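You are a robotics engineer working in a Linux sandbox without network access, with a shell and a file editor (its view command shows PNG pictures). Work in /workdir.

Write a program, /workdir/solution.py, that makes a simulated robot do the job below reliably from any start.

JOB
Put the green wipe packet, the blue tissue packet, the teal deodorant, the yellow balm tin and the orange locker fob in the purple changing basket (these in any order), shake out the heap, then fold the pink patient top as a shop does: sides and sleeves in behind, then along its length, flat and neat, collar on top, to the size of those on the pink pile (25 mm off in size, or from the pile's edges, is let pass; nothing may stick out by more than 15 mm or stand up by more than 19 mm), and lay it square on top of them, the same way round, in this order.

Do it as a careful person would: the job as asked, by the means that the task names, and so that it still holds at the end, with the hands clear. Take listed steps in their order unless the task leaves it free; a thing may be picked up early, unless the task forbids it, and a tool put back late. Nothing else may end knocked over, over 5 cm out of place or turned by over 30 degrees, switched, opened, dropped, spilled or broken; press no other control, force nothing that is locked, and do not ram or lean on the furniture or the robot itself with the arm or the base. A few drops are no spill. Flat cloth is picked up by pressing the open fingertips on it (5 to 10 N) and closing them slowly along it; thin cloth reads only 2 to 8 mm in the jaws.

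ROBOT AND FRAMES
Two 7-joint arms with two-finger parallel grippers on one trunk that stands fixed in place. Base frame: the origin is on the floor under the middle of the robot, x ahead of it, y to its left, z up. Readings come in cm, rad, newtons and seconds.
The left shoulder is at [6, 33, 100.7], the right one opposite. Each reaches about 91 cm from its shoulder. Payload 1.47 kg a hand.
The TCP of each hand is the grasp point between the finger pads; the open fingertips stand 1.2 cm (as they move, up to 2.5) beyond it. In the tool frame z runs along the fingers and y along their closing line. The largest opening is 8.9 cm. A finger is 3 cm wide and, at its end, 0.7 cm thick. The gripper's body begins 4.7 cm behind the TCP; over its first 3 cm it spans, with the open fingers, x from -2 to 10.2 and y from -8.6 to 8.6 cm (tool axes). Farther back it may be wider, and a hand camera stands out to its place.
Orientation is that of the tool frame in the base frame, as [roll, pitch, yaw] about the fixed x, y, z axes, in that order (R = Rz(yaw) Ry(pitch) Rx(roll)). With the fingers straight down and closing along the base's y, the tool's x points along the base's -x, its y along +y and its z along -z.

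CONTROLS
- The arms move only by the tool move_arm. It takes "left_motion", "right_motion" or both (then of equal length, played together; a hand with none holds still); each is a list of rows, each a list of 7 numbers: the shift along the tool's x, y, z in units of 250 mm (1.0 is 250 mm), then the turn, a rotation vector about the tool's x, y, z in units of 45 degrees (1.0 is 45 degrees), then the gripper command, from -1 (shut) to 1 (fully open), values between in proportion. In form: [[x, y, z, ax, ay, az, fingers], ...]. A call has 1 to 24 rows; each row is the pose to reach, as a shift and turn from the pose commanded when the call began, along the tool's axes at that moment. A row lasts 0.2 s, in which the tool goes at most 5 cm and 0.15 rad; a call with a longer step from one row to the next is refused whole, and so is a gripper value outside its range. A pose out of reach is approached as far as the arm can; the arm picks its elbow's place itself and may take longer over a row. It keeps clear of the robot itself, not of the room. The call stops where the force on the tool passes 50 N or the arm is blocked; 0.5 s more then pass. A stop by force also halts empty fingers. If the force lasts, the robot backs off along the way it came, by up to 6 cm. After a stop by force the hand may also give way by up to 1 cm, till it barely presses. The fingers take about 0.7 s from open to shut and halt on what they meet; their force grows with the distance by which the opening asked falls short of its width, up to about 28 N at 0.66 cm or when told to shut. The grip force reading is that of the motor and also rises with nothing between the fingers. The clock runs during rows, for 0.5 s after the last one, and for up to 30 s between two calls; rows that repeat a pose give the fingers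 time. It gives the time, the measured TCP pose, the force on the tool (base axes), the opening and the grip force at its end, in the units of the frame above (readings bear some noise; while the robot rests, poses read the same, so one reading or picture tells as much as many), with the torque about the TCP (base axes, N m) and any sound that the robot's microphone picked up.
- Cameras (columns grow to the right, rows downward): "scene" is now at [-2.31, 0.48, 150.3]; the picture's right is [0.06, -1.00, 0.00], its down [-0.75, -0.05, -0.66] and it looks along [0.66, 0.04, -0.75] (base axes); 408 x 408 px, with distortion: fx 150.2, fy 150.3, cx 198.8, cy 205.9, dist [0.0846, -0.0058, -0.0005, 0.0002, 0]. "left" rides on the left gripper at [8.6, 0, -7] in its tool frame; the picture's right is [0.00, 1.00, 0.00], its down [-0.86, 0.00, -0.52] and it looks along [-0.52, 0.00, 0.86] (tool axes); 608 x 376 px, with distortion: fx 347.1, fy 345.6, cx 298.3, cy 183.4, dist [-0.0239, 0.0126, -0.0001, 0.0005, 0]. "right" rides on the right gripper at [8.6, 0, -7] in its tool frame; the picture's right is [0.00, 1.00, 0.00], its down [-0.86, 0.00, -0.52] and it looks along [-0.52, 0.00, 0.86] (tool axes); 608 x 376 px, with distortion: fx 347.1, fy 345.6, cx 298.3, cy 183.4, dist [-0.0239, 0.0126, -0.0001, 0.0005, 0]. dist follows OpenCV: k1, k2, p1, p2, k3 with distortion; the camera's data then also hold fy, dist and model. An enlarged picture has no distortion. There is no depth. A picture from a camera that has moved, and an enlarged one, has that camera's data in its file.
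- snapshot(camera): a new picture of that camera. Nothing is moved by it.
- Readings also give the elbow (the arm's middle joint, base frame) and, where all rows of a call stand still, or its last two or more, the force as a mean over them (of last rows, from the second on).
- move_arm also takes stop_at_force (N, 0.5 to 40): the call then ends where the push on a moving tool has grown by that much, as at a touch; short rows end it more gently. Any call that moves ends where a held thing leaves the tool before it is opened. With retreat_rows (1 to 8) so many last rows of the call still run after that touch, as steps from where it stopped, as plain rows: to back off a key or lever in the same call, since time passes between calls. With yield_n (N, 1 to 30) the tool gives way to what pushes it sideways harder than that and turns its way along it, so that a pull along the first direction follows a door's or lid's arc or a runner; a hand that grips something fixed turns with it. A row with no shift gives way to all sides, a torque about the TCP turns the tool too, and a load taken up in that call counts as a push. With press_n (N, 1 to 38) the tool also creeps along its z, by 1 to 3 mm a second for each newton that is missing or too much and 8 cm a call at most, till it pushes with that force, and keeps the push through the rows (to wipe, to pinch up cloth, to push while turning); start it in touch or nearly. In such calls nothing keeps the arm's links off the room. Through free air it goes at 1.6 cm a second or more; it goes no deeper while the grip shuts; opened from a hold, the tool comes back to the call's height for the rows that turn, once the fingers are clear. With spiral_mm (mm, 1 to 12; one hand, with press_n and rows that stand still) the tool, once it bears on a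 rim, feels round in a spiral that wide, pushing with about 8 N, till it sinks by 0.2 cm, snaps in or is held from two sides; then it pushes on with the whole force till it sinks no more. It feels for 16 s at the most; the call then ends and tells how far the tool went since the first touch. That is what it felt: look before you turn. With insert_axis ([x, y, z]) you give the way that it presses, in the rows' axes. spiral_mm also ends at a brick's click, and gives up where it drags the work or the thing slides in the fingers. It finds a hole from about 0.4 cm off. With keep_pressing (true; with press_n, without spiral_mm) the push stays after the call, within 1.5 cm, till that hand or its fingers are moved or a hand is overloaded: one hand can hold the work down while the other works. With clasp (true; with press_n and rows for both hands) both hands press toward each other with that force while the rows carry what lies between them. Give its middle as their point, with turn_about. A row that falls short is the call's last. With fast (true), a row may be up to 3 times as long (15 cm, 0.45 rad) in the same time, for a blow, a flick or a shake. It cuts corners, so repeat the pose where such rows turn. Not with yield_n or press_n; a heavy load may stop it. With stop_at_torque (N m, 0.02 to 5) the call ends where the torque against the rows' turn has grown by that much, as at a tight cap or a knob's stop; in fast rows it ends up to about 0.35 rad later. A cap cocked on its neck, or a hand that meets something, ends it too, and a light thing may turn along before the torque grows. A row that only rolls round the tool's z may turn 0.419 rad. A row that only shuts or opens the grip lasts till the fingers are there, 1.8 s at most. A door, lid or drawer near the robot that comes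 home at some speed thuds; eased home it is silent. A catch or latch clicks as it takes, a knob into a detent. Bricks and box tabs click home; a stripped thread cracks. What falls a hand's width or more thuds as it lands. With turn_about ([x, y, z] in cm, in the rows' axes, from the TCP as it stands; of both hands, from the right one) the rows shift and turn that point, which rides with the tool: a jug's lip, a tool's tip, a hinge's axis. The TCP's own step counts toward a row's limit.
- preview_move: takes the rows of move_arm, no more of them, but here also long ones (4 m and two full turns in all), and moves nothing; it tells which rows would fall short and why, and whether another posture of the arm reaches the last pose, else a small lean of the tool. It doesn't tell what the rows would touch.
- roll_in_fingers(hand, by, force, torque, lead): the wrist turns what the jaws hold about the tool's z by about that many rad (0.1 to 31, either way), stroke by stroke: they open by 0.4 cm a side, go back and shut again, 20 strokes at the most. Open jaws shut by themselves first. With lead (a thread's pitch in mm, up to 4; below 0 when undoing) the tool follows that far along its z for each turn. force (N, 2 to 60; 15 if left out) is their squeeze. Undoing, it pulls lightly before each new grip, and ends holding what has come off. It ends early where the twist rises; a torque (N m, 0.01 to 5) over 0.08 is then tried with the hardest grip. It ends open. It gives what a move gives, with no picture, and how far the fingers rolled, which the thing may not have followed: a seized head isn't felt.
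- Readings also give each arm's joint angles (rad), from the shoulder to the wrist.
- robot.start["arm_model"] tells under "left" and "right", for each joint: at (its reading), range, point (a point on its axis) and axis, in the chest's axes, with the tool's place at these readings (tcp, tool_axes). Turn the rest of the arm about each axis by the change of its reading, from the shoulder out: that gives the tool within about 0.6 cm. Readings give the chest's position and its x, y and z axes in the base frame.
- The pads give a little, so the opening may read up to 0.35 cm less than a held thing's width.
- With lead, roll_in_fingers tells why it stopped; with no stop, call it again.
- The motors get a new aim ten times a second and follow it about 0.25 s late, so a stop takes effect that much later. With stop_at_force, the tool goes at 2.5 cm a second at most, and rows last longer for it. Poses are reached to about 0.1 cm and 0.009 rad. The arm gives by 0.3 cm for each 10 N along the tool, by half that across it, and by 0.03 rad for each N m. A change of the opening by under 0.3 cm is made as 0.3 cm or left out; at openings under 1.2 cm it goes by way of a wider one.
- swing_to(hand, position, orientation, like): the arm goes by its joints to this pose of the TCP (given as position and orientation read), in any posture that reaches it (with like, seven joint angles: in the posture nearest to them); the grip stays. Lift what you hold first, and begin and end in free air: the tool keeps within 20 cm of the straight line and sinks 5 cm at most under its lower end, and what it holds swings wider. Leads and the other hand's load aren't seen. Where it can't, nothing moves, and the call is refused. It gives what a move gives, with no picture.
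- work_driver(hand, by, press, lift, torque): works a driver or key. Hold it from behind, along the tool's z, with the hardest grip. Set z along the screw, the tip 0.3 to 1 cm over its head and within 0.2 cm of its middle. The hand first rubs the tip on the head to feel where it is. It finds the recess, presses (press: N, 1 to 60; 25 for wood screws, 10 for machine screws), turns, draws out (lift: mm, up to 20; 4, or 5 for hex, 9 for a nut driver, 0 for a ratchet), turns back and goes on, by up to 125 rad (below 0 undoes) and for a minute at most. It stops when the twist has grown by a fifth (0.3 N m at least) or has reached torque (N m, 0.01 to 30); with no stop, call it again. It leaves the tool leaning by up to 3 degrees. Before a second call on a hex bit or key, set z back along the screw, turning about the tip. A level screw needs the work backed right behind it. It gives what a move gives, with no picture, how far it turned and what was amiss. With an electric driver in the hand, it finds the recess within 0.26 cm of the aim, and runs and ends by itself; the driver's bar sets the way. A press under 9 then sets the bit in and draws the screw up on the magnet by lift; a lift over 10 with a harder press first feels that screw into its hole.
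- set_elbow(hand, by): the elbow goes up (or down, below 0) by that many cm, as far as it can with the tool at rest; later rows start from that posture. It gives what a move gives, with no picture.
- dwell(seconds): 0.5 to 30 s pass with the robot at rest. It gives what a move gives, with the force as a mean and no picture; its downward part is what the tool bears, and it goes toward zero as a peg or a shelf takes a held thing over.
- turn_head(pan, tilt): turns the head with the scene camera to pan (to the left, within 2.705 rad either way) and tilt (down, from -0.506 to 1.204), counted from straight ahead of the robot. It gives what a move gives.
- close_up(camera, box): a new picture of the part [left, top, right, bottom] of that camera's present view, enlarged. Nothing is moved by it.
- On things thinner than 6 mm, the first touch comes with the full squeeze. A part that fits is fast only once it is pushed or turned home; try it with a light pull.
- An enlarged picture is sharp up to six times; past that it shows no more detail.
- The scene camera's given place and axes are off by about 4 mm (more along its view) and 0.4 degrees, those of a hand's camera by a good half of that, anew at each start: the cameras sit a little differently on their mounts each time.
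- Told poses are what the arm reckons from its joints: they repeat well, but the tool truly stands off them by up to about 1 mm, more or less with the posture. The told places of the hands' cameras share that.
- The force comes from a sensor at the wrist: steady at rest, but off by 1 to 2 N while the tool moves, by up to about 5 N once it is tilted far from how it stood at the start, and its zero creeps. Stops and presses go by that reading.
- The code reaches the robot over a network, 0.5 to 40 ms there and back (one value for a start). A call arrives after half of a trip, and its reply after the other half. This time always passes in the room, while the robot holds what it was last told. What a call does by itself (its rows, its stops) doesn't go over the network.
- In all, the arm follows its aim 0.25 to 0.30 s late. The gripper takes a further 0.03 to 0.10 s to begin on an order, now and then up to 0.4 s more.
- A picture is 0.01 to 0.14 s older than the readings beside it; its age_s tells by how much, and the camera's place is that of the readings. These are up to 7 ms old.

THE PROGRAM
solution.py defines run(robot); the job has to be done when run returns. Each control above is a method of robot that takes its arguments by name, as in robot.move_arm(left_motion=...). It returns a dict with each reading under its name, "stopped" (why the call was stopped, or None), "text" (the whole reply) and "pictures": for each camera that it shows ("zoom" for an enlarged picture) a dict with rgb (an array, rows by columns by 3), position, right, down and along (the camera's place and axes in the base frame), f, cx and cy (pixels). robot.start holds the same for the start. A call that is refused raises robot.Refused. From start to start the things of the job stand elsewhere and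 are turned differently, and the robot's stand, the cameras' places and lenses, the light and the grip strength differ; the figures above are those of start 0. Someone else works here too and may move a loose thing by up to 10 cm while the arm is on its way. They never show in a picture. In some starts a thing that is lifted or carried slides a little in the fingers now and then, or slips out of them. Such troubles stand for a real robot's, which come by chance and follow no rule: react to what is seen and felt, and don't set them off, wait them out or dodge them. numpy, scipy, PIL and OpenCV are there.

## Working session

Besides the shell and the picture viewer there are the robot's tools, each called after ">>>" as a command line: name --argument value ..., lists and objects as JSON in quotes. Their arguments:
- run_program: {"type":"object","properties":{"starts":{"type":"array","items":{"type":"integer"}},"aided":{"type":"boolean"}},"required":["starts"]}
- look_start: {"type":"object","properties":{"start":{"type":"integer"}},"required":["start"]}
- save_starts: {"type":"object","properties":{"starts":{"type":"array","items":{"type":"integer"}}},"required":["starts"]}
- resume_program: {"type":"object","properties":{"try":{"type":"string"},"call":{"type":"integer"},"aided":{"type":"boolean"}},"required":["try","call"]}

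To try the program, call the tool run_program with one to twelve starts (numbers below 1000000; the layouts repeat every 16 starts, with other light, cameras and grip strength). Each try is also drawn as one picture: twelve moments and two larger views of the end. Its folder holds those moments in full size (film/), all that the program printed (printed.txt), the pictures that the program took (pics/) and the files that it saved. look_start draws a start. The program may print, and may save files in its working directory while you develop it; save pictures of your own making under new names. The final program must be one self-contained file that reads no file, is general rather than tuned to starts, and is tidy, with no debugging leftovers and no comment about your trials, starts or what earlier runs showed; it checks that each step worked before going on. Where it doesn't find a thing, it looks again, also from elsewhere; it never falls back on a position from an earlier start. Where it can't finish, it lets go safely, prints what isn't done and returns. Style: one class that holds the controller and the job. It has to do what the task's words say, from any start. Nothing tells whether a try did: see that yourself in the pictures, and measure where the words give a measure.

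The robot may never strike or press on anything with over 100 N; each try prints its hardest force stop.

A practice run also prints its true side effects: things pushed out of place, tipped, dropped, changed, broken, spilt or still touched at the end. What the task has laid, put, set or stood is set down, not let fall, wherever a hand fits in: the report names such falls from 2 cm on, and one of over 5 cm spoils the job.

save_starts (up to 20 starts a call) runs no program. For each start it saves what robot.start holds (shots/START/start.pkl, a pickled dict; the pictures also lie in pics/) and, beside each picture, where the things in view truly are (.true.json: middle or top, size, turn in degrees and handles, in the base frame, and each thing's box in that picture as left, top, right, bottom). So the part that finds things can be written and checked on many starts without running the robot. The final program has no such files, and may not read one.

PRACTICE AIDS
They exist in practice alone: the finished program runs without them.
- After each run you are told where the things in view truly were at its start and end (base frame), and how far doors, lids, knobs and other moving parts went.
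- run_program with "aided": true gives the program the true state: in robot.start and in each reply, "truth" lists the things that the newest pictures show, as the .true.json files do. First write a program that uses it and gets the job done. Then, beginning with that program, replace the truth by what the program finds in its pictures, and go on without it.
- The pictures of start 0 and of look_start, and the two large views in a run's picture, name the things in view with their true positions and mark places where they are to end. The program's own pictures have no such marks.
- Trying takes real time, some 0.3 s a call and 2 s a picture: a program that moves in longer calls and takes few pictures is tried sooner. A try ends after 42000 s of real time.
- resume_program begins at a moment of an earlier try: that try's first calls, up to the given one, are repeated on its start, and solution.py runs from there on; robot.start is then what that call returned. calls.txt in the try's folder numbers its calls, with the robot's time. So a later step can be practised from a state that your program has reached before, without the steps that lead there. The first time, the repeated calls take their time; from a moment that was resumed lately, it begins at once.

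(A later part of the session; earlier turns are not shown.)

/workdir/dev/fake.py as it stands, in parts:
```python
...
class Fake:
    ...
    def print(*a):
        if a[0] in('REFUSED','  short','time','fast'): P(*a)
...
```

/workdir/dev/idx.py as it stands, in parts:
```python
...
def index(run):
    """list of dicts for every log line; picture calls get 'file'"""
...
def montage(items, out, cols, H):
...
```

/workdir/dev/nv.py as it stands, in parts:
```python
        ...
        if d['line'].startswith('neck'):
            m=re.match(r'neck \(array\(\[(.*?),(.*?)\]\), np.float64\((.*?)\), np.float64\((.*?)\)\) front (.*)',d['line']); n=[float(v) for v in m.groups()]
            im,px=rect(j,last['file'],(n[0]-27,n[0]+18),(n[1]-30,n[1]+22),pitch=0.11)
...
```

View /tmp/m.png

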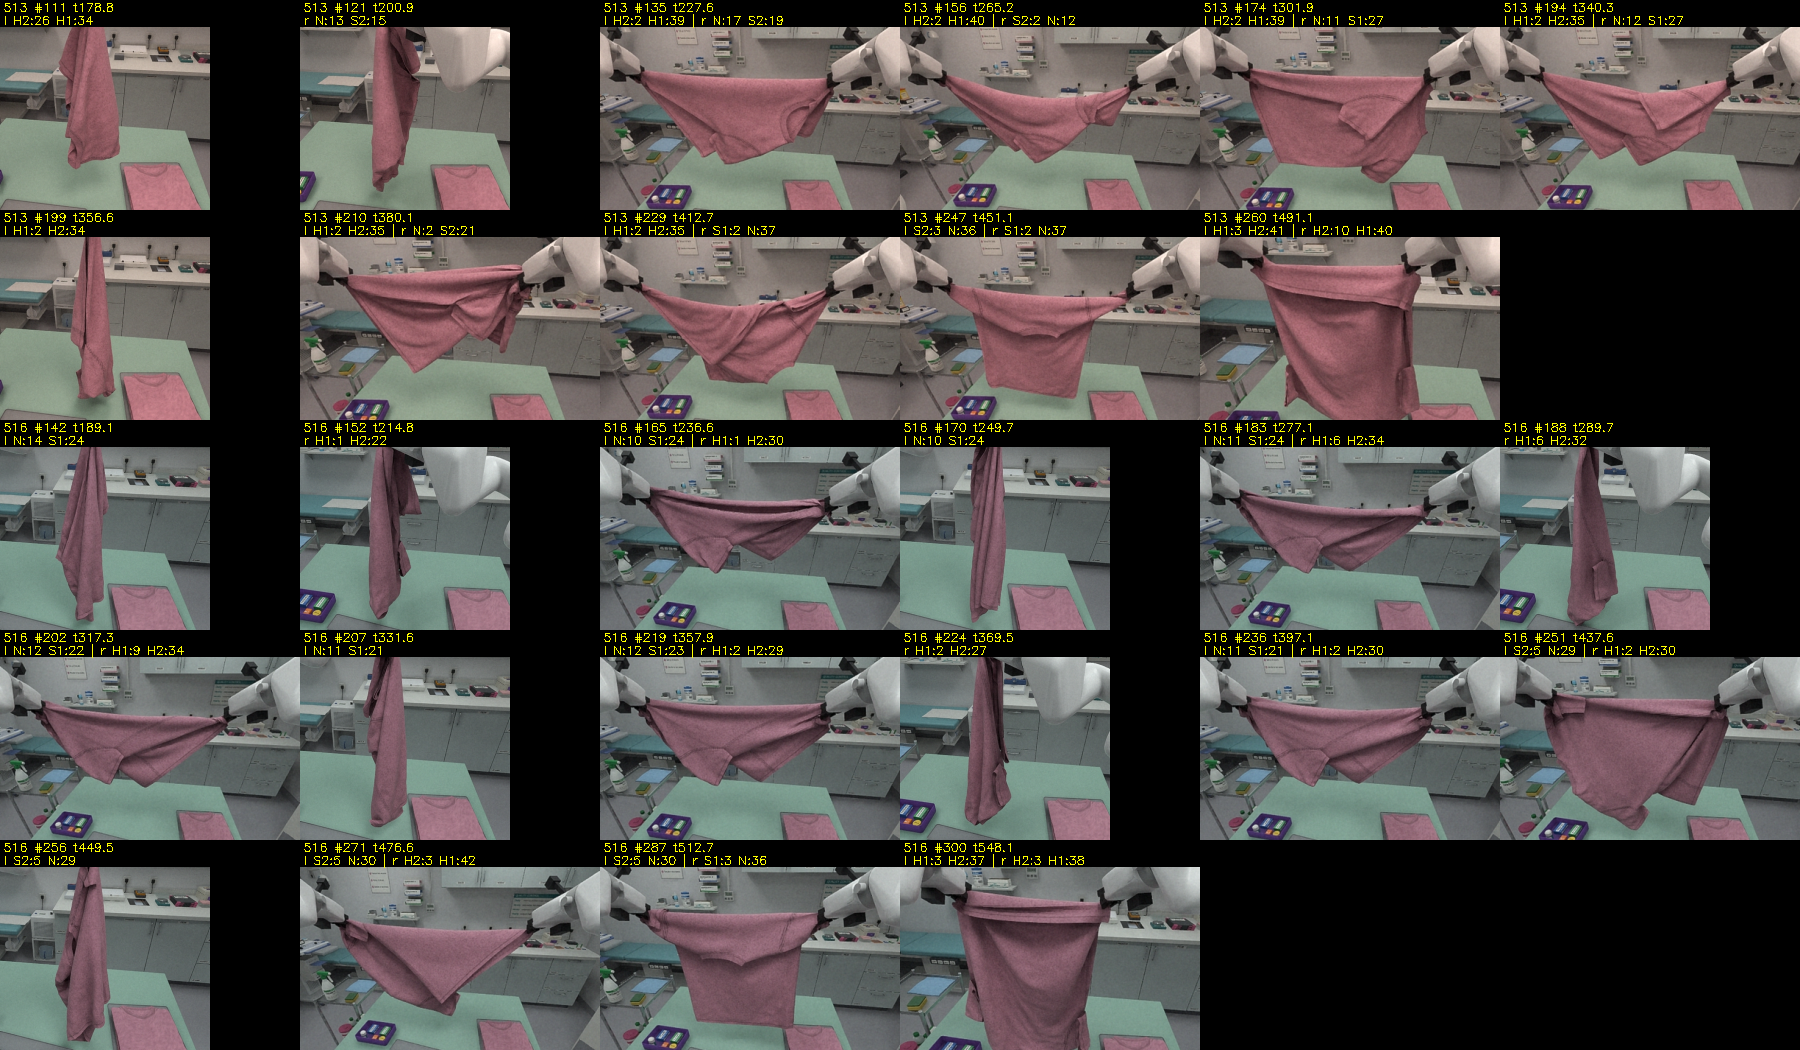

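```bash
cd /workdir/dev; cat > hd4.py <<'E'
from hd2 import *
rows=[]
for d in D:
    if d['kind'] in('SS','HH') or d['span']<45: continue
    dp,off=d['depths'],d['off']; H=1 if d['l'][0]=='H' else -1 if d['r'][0]=='H' else (1 if d['r'][0] in'SNB' else -1)
    def step(w,near):
        inner=np.maximum(dp[:-w],dp[w:]); st=(dp[:-w]-dp[w:])*np.sign(off[w//2:-w//2])*(inner>dp.max()-near); i=st.argmax(); return st[i],np.sign(off[i+w//2])*H
    a=step(8,6); b=step(12,6)
    low=off[dp>dp.max()-2].mean()*H
    full=[dp[(s*off>d['span']/2-18)&(s*off<d['span']/2+3)].mean() for s in(H,-H)]
    rows.append((d['kind'],dp.max(),f"{d['run'][-3:]}#{d['n']} {d['kind']:4} sp {d['span']:.0f} max {dp.max():.0f} st4 {a[0]:.0f} {a[1]:+.0f} st6 {b[0]:.0f} {b[1]:+.0f} low {low:.0f} fullH {full[0]:.0f} fullN {full[1]:.0f}"))
rows.sort(); rows=[r[2] for r in rows]; n=(len(rows)+1)//2
for a,b in zip(rows[:n],rows[n:]+['']): print(a.ljust(85),b)
E
python3 hd4.py
```

```text
414#214 ?B   sp 57 max 33 st4 7 +1 st6 12 +1 low 11 fullH 18 fullN 14                 407#131 HN   sp 66 max 31 st4 4 +1 st6 6 +1 low -11 fullH 13 fullN 18
408#146 ?H   sp 59 max 32 st4 22 +1 st6 24 +1 low 1 fullH 18 fullN 21                 406#219 HN   sp 63 max 32 st4 6 +1 st6 8 +1 low 8 fullH 15 fullN 18
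408#129 ?H   sp 60 max 34 st4 6 +1 st6 10 +1 low 10 fullH 17 fullN 14                 517#281 HN   sp 61 max 32 st4 9 +1 st6 14 +1 low -6 fullH 21 fullN 22
513#135 ?H   sp 69 max 36 st4 7 +1 st6 10 +1 low 3 fullH 14 fullN 18                  305#130 HN   sp 64 max 32 st4 6 +1 st6 10 +1 low 2 fullH 17 fullN 23
406#165 ?H   sp 65 max 36 st4 10 +1 st6 12 +1 low 7 fullH 12 fullN 8                  305#168 HN   sp 68 max 32 st4 6 +1 st6 9 +1 low 11 fullH 13 fullN 23
300#129 ?H   sp 69 max 38 st4 6 +1 st6 8 +1 low 7 fullH 13 fullN 21                   305#186 HN   sp 66 max 32 st4 6 +1 st6 10 +1 low 12 fullH 14 fullN 23
300#203 ?H   sp 67 max 38 st4 8 +1 st6 8 +1 low -1 fullH 10 fullN 19                  305#204 HN   sp 66 max 32 st4 6 +1 st6 10 +1 low 6 fullH 13 fullN 23
300#220 ?H   sp 67 max 38 st4 8 +1 st6 8 +1 low -1 fullH 12 fullN 19                  517#196 HN   sp 66 max 32 st4 10 +1 st6 14 +1 low -2 fullH 12 fullN 16
300#237 ?H   sp 67 max 38 st4 10 +1 st6 10 +1 low -0 fullH 11 fullN 20                303#132 HN   sp 67 max 33 st4 4 +1 st6 6 +1 low -5 fullH 14 fullN 21
300#186 ?H   sp 69 max 38 st4 6 +1 st6 7 +1 low -3 fullH 10 fullN 20                  519#233 HN   sp 66 max 33 st4 8 +1 st6 12 +1 low 14 fullH 15 fullN 21
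407#179 ?H   sp 63 max 40 st4 8 +1 st6 12 +1 low 13 fullH 20 fullN 24                 302#231 HN   sp 65 max 34 st4 17 -1 st6 27 -1 low 20 fullH 23 fullN 22
406#132 ?H   sp 69 max 41 st4 18 +1 st6 20 +1 low 5 fullH 9 fullN 21                  513#210 HN   sp 58 max 34 st4 8 +1 st6 10 +1 low 9 fullH 16 fullN 16
407#196 ?H   sp 67 max 41 st4 7 +1 st6 10 +1 low 12 fullH 20 fullN 23                 409#229 HN   sp 69 max 36 st4 6 +1 st6 9 +1 low 1 fullH 13 fullN 20
401#251 ?H   sp 69 max 44 st4 10 +1 st6 14 +1 low 0 fullH 15 fullN 22                 517#144 HN   sp 66 max 36 st4 11 +1 st6 14 +1 low -6 fullH 9 fullN 19
414#164 ?H   sp 53 max 52 st4 6 -1 st6 9 -1 low -15 fullH 32 fullN 48                 301#127 HN   sp 64 max 36 st4 7 +1 st6 10 +1 low 15 fullH 22 fullN 21
516#202 ?N   sp 69 max 30 st4 4 -1 st6 8 -1 low -3 fullH 11 fullN 16                  513#194 HN   sp 68 max 36 st4 8 +1 st6 11 +1 low 2 fullH 18 fullN 15
517#414 ?N   sp 63 max 38 st4 6 +1 st6 10 +1 low -11 fullH 18 fullN 21                300#149 HN   sp 71 max 37 st4 6 +1 st6 9 +1 low 9 fullH 12 fullN 21
517#467 ?N   sp 74 max 42 st4 10 +1 st6 14 +1 low 18 fullH 20 fullN 18                302#186 HN   sp 66 max 38 st4 6 +1 st6 10 +1 low 14 fullH 21 fullN 17
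411#160 ?S   sp 59 max 34 st4 6 -1 st6 10 -1 low 3 fullH 21 fullN 5                   401#134 HN   sp 69 max 38 st4 10 +1 st6 12 +1 low 13 fullH 15 fullN 21
307#129 ?S   sp 64 max 40 st4 22 +1 st6 23 +1 low 12 fullH 22 fullN 16                302#149 HN   sp 68 max 40 st4 10 +1 st6 14 +1 low 16 fullH 22 fullN 20
400#140 ?S   sp 58 max 42 st4 8 -1 st6 12 -1 low 1 fullH 33 fullN 8                   302#168 HN   sp 68 max 40 st4 9 +1 st6 12 +1 low 16 fullH 22 fullN 22
414#231 ?S   sp 60 max 43 st4 10 +1 st6 14 +1 low -6 fullH 10 fullN 27                300#168 HN   sp 69 max 40 st4 10 +1 st6 14 +1 low 13 fullH 15 fullN 28
408#162 ?S   sp 59 max 44 st4 44 +1 st6 44 +1 low 3 fullH 39 fullN 17                 401#269 HN   sp 62 max 42 st4 12 +1 st6 20 +1 low 17 fullH 26 fullN 29
406#147 ?S   sp 56 max 47 st4 42 -1 st6 41 -1 low -8 fullH 24 fullN 26                513#174 HN   sp 61 max 44 st4 7 -1 st6 10 -1 low -17 fullH 34 fullN 36
517#445 ?S   sp 65 max 48 st4 19 +1 st6 20 +1 low 5 fullH 16 fullN 28                 411#289 HS   sp 51 max 43 st4 26 +1 st6 32 +1 low 7 fullH 26 fullN 25
517#427 ?S   sp 54 max 53 st4 12 +1 st6 14 +1 low 1 fullH 34 fullN 38                 516#251 HS   sp 53 max 53 st4 16 +1 st6 19 +1 low -1 fullH 31 fullN 40
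517#162 BH   sp 62 max 22 st4 18 -1 st6 18 -1 low -16 fullH 7 fullN 19                517#245 HS   sp 51 max 59 st4 16 +1 st6 20 +1 low 6 fullH 37 fullN 38
517#215 BH   sp 65 max 22 st4 19 -1 st6 19 -1 low -11 fullH 10 fullN 15               407#162 HS   sp 53 max 60 st4 14 +1 st6 16 +1 low -5 fullH 32 fullN 48
519#163 BH   sp 59 max 26 st4 6 +1 st6 8 +1 low 11 fullH 13 fullN 10                  519#292 HSd  sp 69 max 26 st4 21 -1 st6 21 -1 low 8 fullH 9 fullN 16
519#180 BH   sp 59 max 28 st4 6 +1 st6 8 +1 low 10 fullH 13 fullN 10                  519#255 HSd  sp 71 max 28 st4 6 -1 st6 6 +1 low 8 fullH 9 fullN 14
519#215 BH   sp 63 max 28 st4 8 -1 st6 11 -1 low 7 fullH 10 fullN 10                  524#127 HSd  sp 65 max 28 st4 24 +1 st6 26 +1 low 9 fullH 15 fullN 9
409#249 BH   sp 68 max 30 st4 4 +1 st6 6 +1 low 8 fullH 11 fullN 13                   512#127 HSd  sp 65 max 29 st4 22 +1 st6 27 +1 low 10 fullH 16 fullN 10
406#184 BH   sp 68 max 30 st4 4 +1 st6 6 +1 low 4 fullH 12 fullN 13                   415#149 HSd  sp 65 max 30 st4 9 -1 st6 10 -1 low 10 fullH 14 fullN 12
519#198 BH   sp 66 max 30 st4 5 -1 st6 8 -1 low 6 fullH 11 fullN 8                    520#184 HSd  sp 65 max 30 st4 27 +1 st6 30 +1 low 10 fullH 21 fullN 13
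305#240 BH   sp 66 max 32 st4 5 +1 st6 8 +1 low 8 fullH 11 fullN 16                   409#130 HSd  sp 66 max 32 st4 18 +1 st6 21 +1 low 12 fullH 20 fullN 11
513#156 BH   sp 71 max 35 st4 5 +1 st6 7 +1 low 1 fullH 11 fullN 11                   525#139 HSd  sp 62 max 32 st4 28 +1 st6 32 +1 low 14 fullH 22 fullN 12
407#147 BH   sp 60 max 38 st4 8 +1 st6 10 +1 low 9 fullH 17 fullN 17                  406#202 HSd  sp 66 max 33 st4 5 +1 st6 6 +1 low 1 fullH 14 fullN 16
517#178 HN   sp 63 max 16 st4 15 -1 st6 16 -1 low -17 fullH 8 fullN 13                304#130 HSd  sp 68 max 38 st4 25 +1 st6 28 +1 low 12 fullH 13 fullN 16
517#232 HN   sp 63 max 19 st4 10 +1 st6 14 +1 low 17 fullH 10 fullN 11                415#169 HSd  sp 72 max 38 st4 22 +1 st6 24 +1 low 10 fullH 9 fullN 13
411#276 HN   sp 60 max 26 st4 7 -1 st6 10 -1 low -12 fullH 6 fullN 15                 308#140 HSd  sp 67 max 38 st4 14 +1 st6 16 +1 low 8 fullH 12 fullN 19
519#272 HN   sp 63 max 26 st4 5 -1 st6 7 -1 low 2 fullH 9 fullN 14                    309#130 HSd  sp 69 max 39 st4 23 +1 st6 25 +1 low 12 fullH 12 fullN 15
519#146 HN   sp 59 max 26 st4 6 +1 st6 10 +1 low 13 fullH 14 fullN 11                 526#142 HSd  sp 65 max 39 st4 14 +1 st6 18 +1 low 2 fullH 7 fullN 17
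516#165 HN   sp 66 max 29 st4 4 -1 st6 8 -1 low -9 fullH 11 fullN 14                  402#131 HSd  sp 72 max 40 st4 22 +1 st6 24 +1 low 12 fullH 11 fullN 13
311#129 HN   sp 65 max 30 st4 4 +1 st6 7 +1 low -1 fullH 12 fullN 16                  519#311 HSd  sp 70 max 40 st4 20 +1 st6 23 +1 low 11 fullH 11 fullN 13
311#148 HN   sp 69 max 30 st4 4 +1 st6 6 +1 low -1 fullH 11 fullN 17                  513#229 HSd  sp 69 max 40 st4 14 +1 st6 16 +1 low -0 fullH 13 fullN 21
311#220 HN   sp 66 max 30 st4 5 +1 st6 7 +1 low 3 fullH 14 fullN 18                   520#126 HSd  sp 63 max 40 st4 24 +1 st6 27 +1 low 9 fullH 16 fullN 21
516#183 HN   sp 69 max 30 st4 6 -1 st6 8 -1 low -12 fullH 11 fullN 16                 522#135 HSd  sp 70 max 40 st4 22 +1 st6 24 +1 low 11 fullH 10 fullN 17
303#224 HN   sp 68 max 30 st4 4 +1 st6 7 +1 low 1 fullH 12 fullN 19                   523#127 HSd  sp 66 max 40 st4 24 +1 st6 26 +1 low 9 fullH 13 fullN 19
311#184 HN   sp 67 max 30 st4 5 +1 st6 8 +1 low -6 fullH 12 fullN 18                  408#242 HSd  sp 70 max 41 st4 22 +1 st6 24 +1 low 8 fullH 7 fullN 16
516#219 HN   sp 63 max 30 st4 4 +1 st6 10 -1 low -9 fullH 15 fullN 15                 410#200 HSd  sp 69 max 41 st4 22 +1 st6 24 +1 low 12 fullH 13 fullN 18
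519#130 HN   sp 62 max 30 st4 6 +1 st6 8 +1 low 8 fullH 11 fullN 11                   411#179 HSd  sp 66 max 41 st4 24 +1 st6 28 +1 low 10 fullH 14 fullN 10
303#151 HN   sp 68 max 30 st4 4 +1 st6 7 +1 low -3 fullH 11 fullN 20                  516#271 HSd  sp 72 max 41 st4 16 +1 st6 18 +1 low 6 fullH 10 fullN 23
303#169 HN   sp 66 max 30 st4 5 +1 st6 8 +1 low 0 fullH 12 fullN 19                   301#145 HSd  sp 68 max 42 st4 26 +1 st6 28 +1 low 11 fullH 18 fullN 21
303#187 HN   sp 66 max 30 st4 5 +1 st6 8 +1 low -0 fullH 12 fullN 19                  406#237 HSd  sp 66 max 42 st4 22 +1 st6 24 +1 low 10 fullH 12 fullN 20
303#205 HN   sp 66 max 30 st4 5 +1 st6 8 +1 low 1 fullH 13 fullN 20                   407#217 HSd  sp 72 max 42 st4 19 +1 st6 21 +1 low 9 fullH 13 fullN 17
311#166 HN   sp 66 max 30 st4 4 +1 st6 8 +1 low -1 fullH 13 fullN 18                  308#160 HSd  sp 73 max 42 st4 18 +1 st6 20 +1 low 6 fullH 9 fullN 21
311#202 HN   sp 66 max 30 st4 4 +1 st6 8 +1 low -1 fullH 14 fullN 19                  400#159 HSd  sp 69 max 42 st4 22 +1 st6 24 +1 low 9 fullH 10 fullN 13
414#131 HN   sp 66 max 30 st4 4 +1 st6 7 +1 low -8 fullH 10 fullN 16                  306#140 HSd  sp 70 max 43 st4 22 +1 st6 24 +1 low 10 fullH 10 fullN 21
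414#149 HN   sp 66 max 30 st4 4 -1 st6 10 -1 low -4 fullH 11 fullN 16                 401#155 HSd  sp 71 max 44 st4 18 +1 st6 20 +1 low 3 fullH 12 fullN 22
415#130 HN   sp 61 max 30 st4 6 +1 st6 10 +1 low 15 fullH 20 fullN 18                 515#149 HSd  sp 68 max 44 st4 23 +1 st6 26 +1 low 8 fullH 10 fullN 22
516#236 HN   sp 63 max 30 st4 4 -1 st6 11 -1 low -11 fullH 16 fullN 16                517#297 HSd  sp 64 max 44 st4 21 +1 st6 23 +1 low 11 fullH 20 fullN 21
305#149 HN   sp 66 max 31 st4 7 +1 st6 10 +1 low 7 fullH 13 fullN 23                  517#126 HSd  sp 64 max 46 st4 20 +1 st6 22 +1 low 7 fullH 16 fullN 26
```

```bash
cd /workdir/dev; cat > hd5.py <<'E'
from hd2 import *
res={}
for d in D:
    if d['kind'] not in('HN','BH','?H','HSd') or d['span']<53: continue
    dp,off=d['depths'],d['off']; H=1 if d['l'][0]=='H' else -1
    st=(dp[:-8]-dp[8:])*np.sign(off[4:-4]); low=st*(np.maximum(dp[:-8],dp[8:])>dp.max()-6)
    if low.max()>13: continue
    f={}
    f['step']=[st[s*off[4:-4]>0].max() for s in(H,-H)]
    for a,b in((0,18),(-1,20),(1,20),(2,22),(0,24),(-2,16),(-3,20)):
        r=[]
        for s in(H,-H):
            x=d['span']/2-s*off; m=(x>a)&(x<b); r.append(np.std(dp[m]-np.polyval(np.polyfit(x[m],dp[m],1),x[m])))
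        f[f'line{a},{b}']=r
    for a,b in((-5,5),(-5,10),(0,10),(3,12)):
        f[f'full{a},{b}']=[dp[(d['span']/2-s*off>a)&(d['span']/2-s*off<b)].mean() for s in(H,-H)]
    for b in (16,20,24):
        r=[]
        for s in(H,-H):
            x=d['span']/2-s*off; m=(x>-6)&(x<b); r.append(np.max(dp[m]-np.maximum(x[m]+2,0)*np.interp(b,np.sort(x),dp[np.argsort(x)])/(b+2)))
        f[f'bulge{b}']=r
    for k,v in f.items(): res.setdefault(k,[]).append((v[1]>v[0],f"{d['run'][-3:]}#{d['n']}"))
for k,v in res.items(): print(k,sum(a for a,b in v),len(v),[b for a,b in v if not a])
E
python3 hd5.py
```

```text
step 61 71 ['305#240', '406#165', '406#184', '414#164', '513#174', '516#219', '519#146', '519#163', '519#180', '519#198']
line0,18 63 71 ['301#127', '401#269', '409#229', '414#164', '415#130', '517#196', '517#232', '517#281']
line-1,20 60 71 ['301#127', '401#269', '407#179', '414#164', '415#130', '513#194', '517#196', '517#232', '517#281', '519#146', '519#233']
line1,20 59 71 ['301#127', '401#269', '407#179', '409#229', '414#164', '415#130', '513#194', '517#196', '517#232', '517#281', '519#146', '519#233']
line2,22 55 71 ['301#127', '305#130', '305#149', '311#129', '401#269', '407#179', '408#129', '415#130', '513#135', '513#194', '516#165', '517#196', '517#232', '517#281', '519#146', '519#233']
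line0,24 46 71 ['300#168', '301#127', '303#205', '305#130', '305#149', '305#186', '305#204', '311#129', '401#269', '406#219', '407#147', '407#179', '407#196', '408#129', '409#229', '414#164', '415#130', '513#135', '513#194', '516#165', '517#196', '517#232', '517#281', '519#146', '519#233']
line-2,16 64 71 ['301#127', '305#240', '406#184', '414#164', '513#174', '517#232', '517#281']
line-3,20 62 71 ['301#127', '305#240', '401#269', '414#164', '513#174', '513#194', '517#232', '517#281', '519#146']
full-5,5 63 71 ['302#149', '302#186', '415#149', '513#174', '516#219', '516#236', '519#146', '519#163']
full-5,10 61 71 ['302#186', '406#165', '415#149', '513#194', '516#219', '516#236', '519#146', '519#163', '519#180', '519#198']
full0,10 58 71 ['302#186', '406#165', '408#129', '415#149', '513#174', '513#194', '516#219', '516#236', '519#146', '519#163', '519#180', '519#198', '519#215']
full3,12 57 71 ['301#127', '302#186', '406#165', '407#147', '408#129', '415#130', '513#194', '517#281', '519#130', '519#146', '519#163', '519#180', '519#198', '519#215']
bulge16 67 71 ['411#276', '513#174', '516#219', '516#236']
bulge20 67 71 ['513#174', '513#194', '516#219', '519#146']
bulge24 63 71 ['513#174', '513#194', '516#165', '516#219', '517#196', '517#232', '519#146', '519#163']
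```

```bash
cd /workdir/dev; cat >> hd5.py <<'E'
print()
import itertools
F={}
for d in D:
    if d['kind'] not in('HN','BH','?H','HSd') or d['span']<53: continue
    dp,off=d['depths'],d['off']; H=1 if d['l'][0]=='H' else -1
    st=(dp[:-8]-dp[8:])*np.sign(off[4:-4]); low=st*(np.maximum(dp[:-8],dp[8:])>dp.max()-6)
    if low.max()>13: continue
    def feats(s):
        x=d['span']/2-s*off; f={'step':st[s*off[4:-4]>0].max()}
        for a,b in((0,18),(-2,16),(0,16),(0,14),(-1,15)):
            m=(x>a)&(x<b); f[f'line{a},{b}']=np.std(dp[m]-np.polyval(np.polyfit(x[m],dp[m],1),x[m]))
        for p in (0,2,4): f[f'at{p}']=dp[abs(x-p)<2].mean()
        for b in(12,14,16,18): 
            m=(x>-6)&(x<b); f[f'bulge{b}']=np.max(dp[m]-np.maximum(x[m]+2,0)*dp[np.argmin(abs(x-b))]/(b+2))
        return f
    a,b=feats(H),feats(-H); F[f"{d['run'][-3:]}#{d['n']}"]={k:b[k]-a[k] for k in a}
for k in next(iter(F.values())): print(k,[(n,round(f[k],1)) for n,f in F.items() if f[k]<=0])
for w in (3,6,10):
  for k in ('line0,18','line0,16','line0,14'): print('step+',w,k,[n for n,f in F.items() if f['step']+w*f[k]<=0])
E
python3 hd5.py | tail -24 | sed 's/np.float64//g'
```

```text
bulge24 63 71 ['513#174', '513#194', '516#165', '516#219', '517#196', '517#232', '519#146', '519#163']

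step [('305#240', (0.0)), ('406#165', (-2.5)), ('406#184', (-2.0)), ('414#164', (-4.0)), ('513#174', (-9.5)), ('516#219', (-1.0)), ('519#146', (0.0)), ('519#163', (-1.0)), ('519#180', (-3.0)), ('519#198', (-0.5))]
line0,18 [('301#127', (-1.3)), ('401#269', (-1.4)), ('409#229', (-0.3)), ('414#164', (-3.5)), ('415#130', (-0.6)), ('517#196', (-0.3)), ('517#232', (-0.9)), ('517#281', (-2.2))]
line-2,16 [('301#127', (-1.6)), ('305#240', (-0.0)), ('406#184', (-0.2)), ('414#164', (-7.4)), ('513#174', (-2.5)), ('517#232', (-0.3)), ('517#281', (-1.2))]
line0,16 [('301#127', (-1.1)), ('401#269', (-0.5)), ('406#184', (-0.1)), ('409#229', (-0.3)), ('414#164', (-3.9)), ('415#130', (-0.0)), ('517#232', (-1.0)), ('517#281', (-2.0))]
line0,14 [('301#127', (-1.2)), ('406#184', (-0.3)), ('409#229', (-0.3)), ('414#164', (-4.4)), ('517#232', (-1.3)), ('517#281', (-1.5))]
line-1,15 [('301#127', (-1.6)), ('406#184', (-0.3)), ('414#164', (-6.8)), ('513#174', (-1.2)), ('517#232', (-0.8)), ('517#281', (-1.6))]
at0 [('302#149', (-5.3)), ('302#186', (-3.6)), ('411#276', (-1.6)), ('415#149', (-2.0)), ('513#174', (-3.2)), ('516#219', (-2.6)), ('516#236', (-4.4)), ('517#196', (-1.9))]
at2 [('302#149', (-1.0)), ('302#186', (-2.6)), ('415#149', (-1.0)), ('513#174', (-6.8)), ('513#194', (-0.1)), ('516#219', (-1.4)), ('516#236', (-4.0)), ('519#146', (-0.1)), ('519#163', (-0.8)), ('519#198', (-0.1))]
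at4 [('406#165', (-1.4)), ('415#149', (-0.6)), ('513#174', (-3.6)), ('513#194', (-0.4)), ('516#219', (-0.9)), ('516#236', (-2.4)), ('519#146', (-2.4)), ('519#163', (-2.9)), ('519#180', (-1.1)), ('519#198', (-2.0))]
bulge12 [('406#202', (-0.2)), ('411#276', (-2.4)), ('415#149', (-1.4)), ('513#174', (-9.3)), ('516#165', (-0.1)), ('516#219', (-3.1)), ('516#236', (-3.4))]
bulge14 [('411#276', (-2.0)), ('513#174', (-9.6)), ('516#219', (-3.1)), ('516#236', (-2.6))]
bulge16 [('411#276', (-0.5)), ('513#174', (-9.5)), ('516#219', (-2.1)), ('516#236', (-1.4))]
bulge18 [('513#174', (-9.4)), ('516#219', (-1.2)), ('516#236', (-0.6)), ('519#146', (-1.3))]
step+ 3 line0,18 ['406#184', '414#164', '513#174', '517#196', '517#232', '519#180']
step+ 3 line0,16 ['406#165', '406#184', '414#164', '513#174', '517#232', '519#180']
step+ 3 line0,14 ['406#165', '406#184', '414#164', '513#174', '517#232', '519#180']
step+ 6 line0,18 ['301#127', '406#184', '414#164', '517#196', '517#232', '517#281']
step+ 6 line0,16 ['301#127', '406#184', '414#164', '513#174', '517#232', '517#281', '519#180']
step+ 6 line0,14 ['301#127', '406#165', '406#184', '414#164', '513#174', '517#232', '517#281', '519#180']
step+ 10 line0,18 ['301#127', '401#269', '406#184', '414#164', '517#196', '517#232', '517#281']
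step+ 10 line0,16 ['301#127', '406#184', '414#164', '517#232', '517#281']
step+ 10 line0,14 ['301#127', '406#184', '414#164', '513#174', '517#232', '517#281', '519#180']
```

```bash
cd /workdir/dev; cat nv.py; python3 - <<'E'
import sys; sys.path.insert(0,'/workdir/dev')
from idx import *
items=[]
for s in (517,526,519):
    idx=index(f'/workdir/runs/029_start{s}'); k=[i for i,d in enumerate(idx) if d['line'].startswith('== take_side')][0]; n=0
    for d in idx[k:]:
        if d['line'].startswith(('== take_crease','Mishap')): break
        if 'file' in d: items.append((d['file'],f"{s} #{d['n']}")); n+=1
        if 'truth' in d and 'file' in d: print(s,d['n'],d['truth']['own_corners'],d['truth']['neck'])
    print(n)
    while len(items)%9: items.append(items[-1])
montage(items,'/tmp/m.png',5,300)
E
```

```text
exec(open('/workdir/dev/necks.py').read().split("if __name__")[0])
ims=[]
for s in sys.argv[2:]:
    run='/workdir/runs/%s_start%s'%(sys.argv[1],s)
    j,idx=jobfor(run); last=None; truth=None
    for d in idx:
        if 'file' in d: last=d
        truth=d.get('truth',truth)
        if d['line'].startswith('neck'):
            m=re.match(r'neck \(array\(\[(.*?),(.*?)\]\), np.float64\((.*?)\), np.float64\((.*?)\)\) front (.*)',d['line']); n=[float(v) for v in m.groups()]
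            im,px=rect(j,last['file'],(n[0]-27,n[0]+18),(n[1]-30,n[1]+22),pitch=0.11)
            cv2.circle(im,px(n),4,(0,255,0),1); cv2.circle(im,px(truth['neck']),3,(0,0,255),-1)
            for c in truth['own_corners']: cv2.circle(im,px(c),3,(255,0,0),-1)
            h=np.array(truth['own_corners'])[:,:2]; dn=np.array(truth['neck'][:2])-h[:2].mean(0); v=h[0]-h[1]
            cv2.putText(im,f"{s} #{last['n']} {'front' if dn[0]*v[1]-dn[1]*v[0]>0 else 'back'} mis {n[3]:.2f} fr {n[4]:.2f}",(3,13),0,0.5,(0,255,255),1); ims.append(im[:405,:470])
while len(ims)%4: ims.append(ims[0]*0)
cv2.imwrite('/tmp/m.png',np.vstack([np.hstack(ims[i:i+4]) for i in range(0,len(ims),4)]))
517 334 [[47.2, -14.3, 74.1], [50.5, 22.5, 74.9], [94.4, 36.1, 74.1], [98.7, -13.7, 75.3]] [110.5, 11.6, 74.3]
517 341 [[28.0, 7.4, 71.4], [38.4, 20.4, 53.0], [73.6, 37.1, 74.1], [76.1, -11.4, 75.3]] [87.5, 13.8, 74.3]
517 350 [[73.6, -28.1, 112.9], [72.1, -21.9, 89.8], [68.7, 19.2, 78.5], [74.1, 22.1, 105.9]] [73.2, 31.9, 112.3]
517 355 [[58.4, -21.5, 78.7], [79.9, -14.9, 78.4], [82.1, 23.3, 74.1], [69.2, 26.4, 75.6]] [59.5, 39.3, 74.5]
517 372 [[70.8, -18.0, 104.2], [72.9, -15.8, 118.5], [75.3, 33.5, 104.6], [66.5, 30.1, 78.7]] [73.3, 45.7, 111.3]
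517 375 [[55.7, -33.4, 76.9], [69.4, -31.2, 78.7], [58.0, 17.6, 75.3], [67.5, 11.4, 74.1]] [62.2, 29.8, 74.4]
517 377 [[56.0, -33.0, 77.0], [69.5, -31.1, 78.6], [59.0, 17.9, 75.4], [67.9, 11.5, 74.1]] [64.3, 30.1, 74.3]
517 381 [[56.1, -32.6, 77.1], [69.5, -30.6, 78.6], [58.8, 17.9, 75.5], [67.9, 11.4, 74.1]] [64.3, 29.7, 74.2]
8
526 177 [[49.9, -5.3, 74.2], [51.3, 32.9, 76.9], [99.6, 43.4, 74.1], [99.6, -1.5, 76.5]] [110.8, 15.6, 74.2]
526 184 [[25.4, 15.1, 71.2], [32.6, 33.3, 52.7], [75.0, 50.9, 74.2], [77.7, 5.4, 76.1]] [87.8, 24.3, 74.2]
526 194 [[75.3, -21.3, 113.8], [70.6, -21.3, 89.5], [70.0, 29.6, 78.0], [74.0, 31.8, 106.1]] [72.9, 43.6, 112.8]
526 200 [[56.2, -12.2, 81.1], [81.2, -11.5, 78.5], [80.9, 36.7, 74.1], [67.7, 38.4, 74.7]] [59.5, 51.2, 74.2]
526 210 [[71.1, -7.0, 87.6], [73.8, -9.5, 117.0], [74.4, 44.2, 104.1], [69.0, 43.2, 78.3]] [72.7, 57.8, 111.9]
526 213 [[65.1, -22.6, 78.5], [68.4, -27.4, 78.5], [57.9, 26.8, 74.9], [68.9, 24.9, 74.4]] [63.1, 40.1, 74.9]
526 215 [[65.2, -22.6, 78.5], [69.3, -27.3, 78.5], [58.1, 26.7, 74.9], [69.1, 24.9, 74.4]] [64.4, 40.1, 74.4]
526 219 [[65.2, -22.5, 78.5], [69.5, -27.0, 78.6], [58.1, 26.6, 75.0], [69.1, 24.7, 74.4]] [64.6, 39.7, 74.3]
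8
519 348 [[48.0, -17.1, 75.1], [51.2, 21.7, 76.0], [96.8, 35.1, 74.1], [99.2, -12.7, 74.9]] [108.9, 14.8, 74.4]
519 355 [[23.6, 3.4, 72.1], [37.0, 22.0, 54.4], [75.5, 37.9, 74.1], [74.2, -12.3, 74.8]] [89.4, 11.2, 74.2]
519 364 [[73.8, -33.8, 114.6], [70.5, -33.3, 89.2], [70.1, 18.9, 77.4], [75.0, 19.3, 105.3]] [73.8, 32.2, 112.3]
519 370 [[55.6, -26.9, 79.0], [80.8, -26.1, 78.5], [79.2, 23.4, 74.1], [67.8, 24.4, 76.1]] [60.1, 38.3, 74.7]
519 379 [[71.4, -21.1, 86.3], [74.1, -23.2, 116.6], [74.0, 30.0, 104.3], [70.7, 30.5, 78.2]] [72.2, 44.2, 112.2]
519 382 [[67.2, -33.3, 78.5], [69.0, -38.1, 78.5], [59.0, 15.5, 74.9], [70.5, 16.8, 74.9]] [63.5, 29.4, 75.0]
519 384 [[67.3, -33.2, 78.5], [69.8, -37.9, 78.5], [59.1, 15.5, 75.0], [70.5, 16.8, 74.8]] [64.1, 29.4, 74.8]
519 388 [[67.3, -33.2, 78.5], [69.9, -37.8, 78.5], [59.1, 15.4, 75.0], [70.6, 16.6, 74.8]] [64.4, 29.2, 74.6]
8
```

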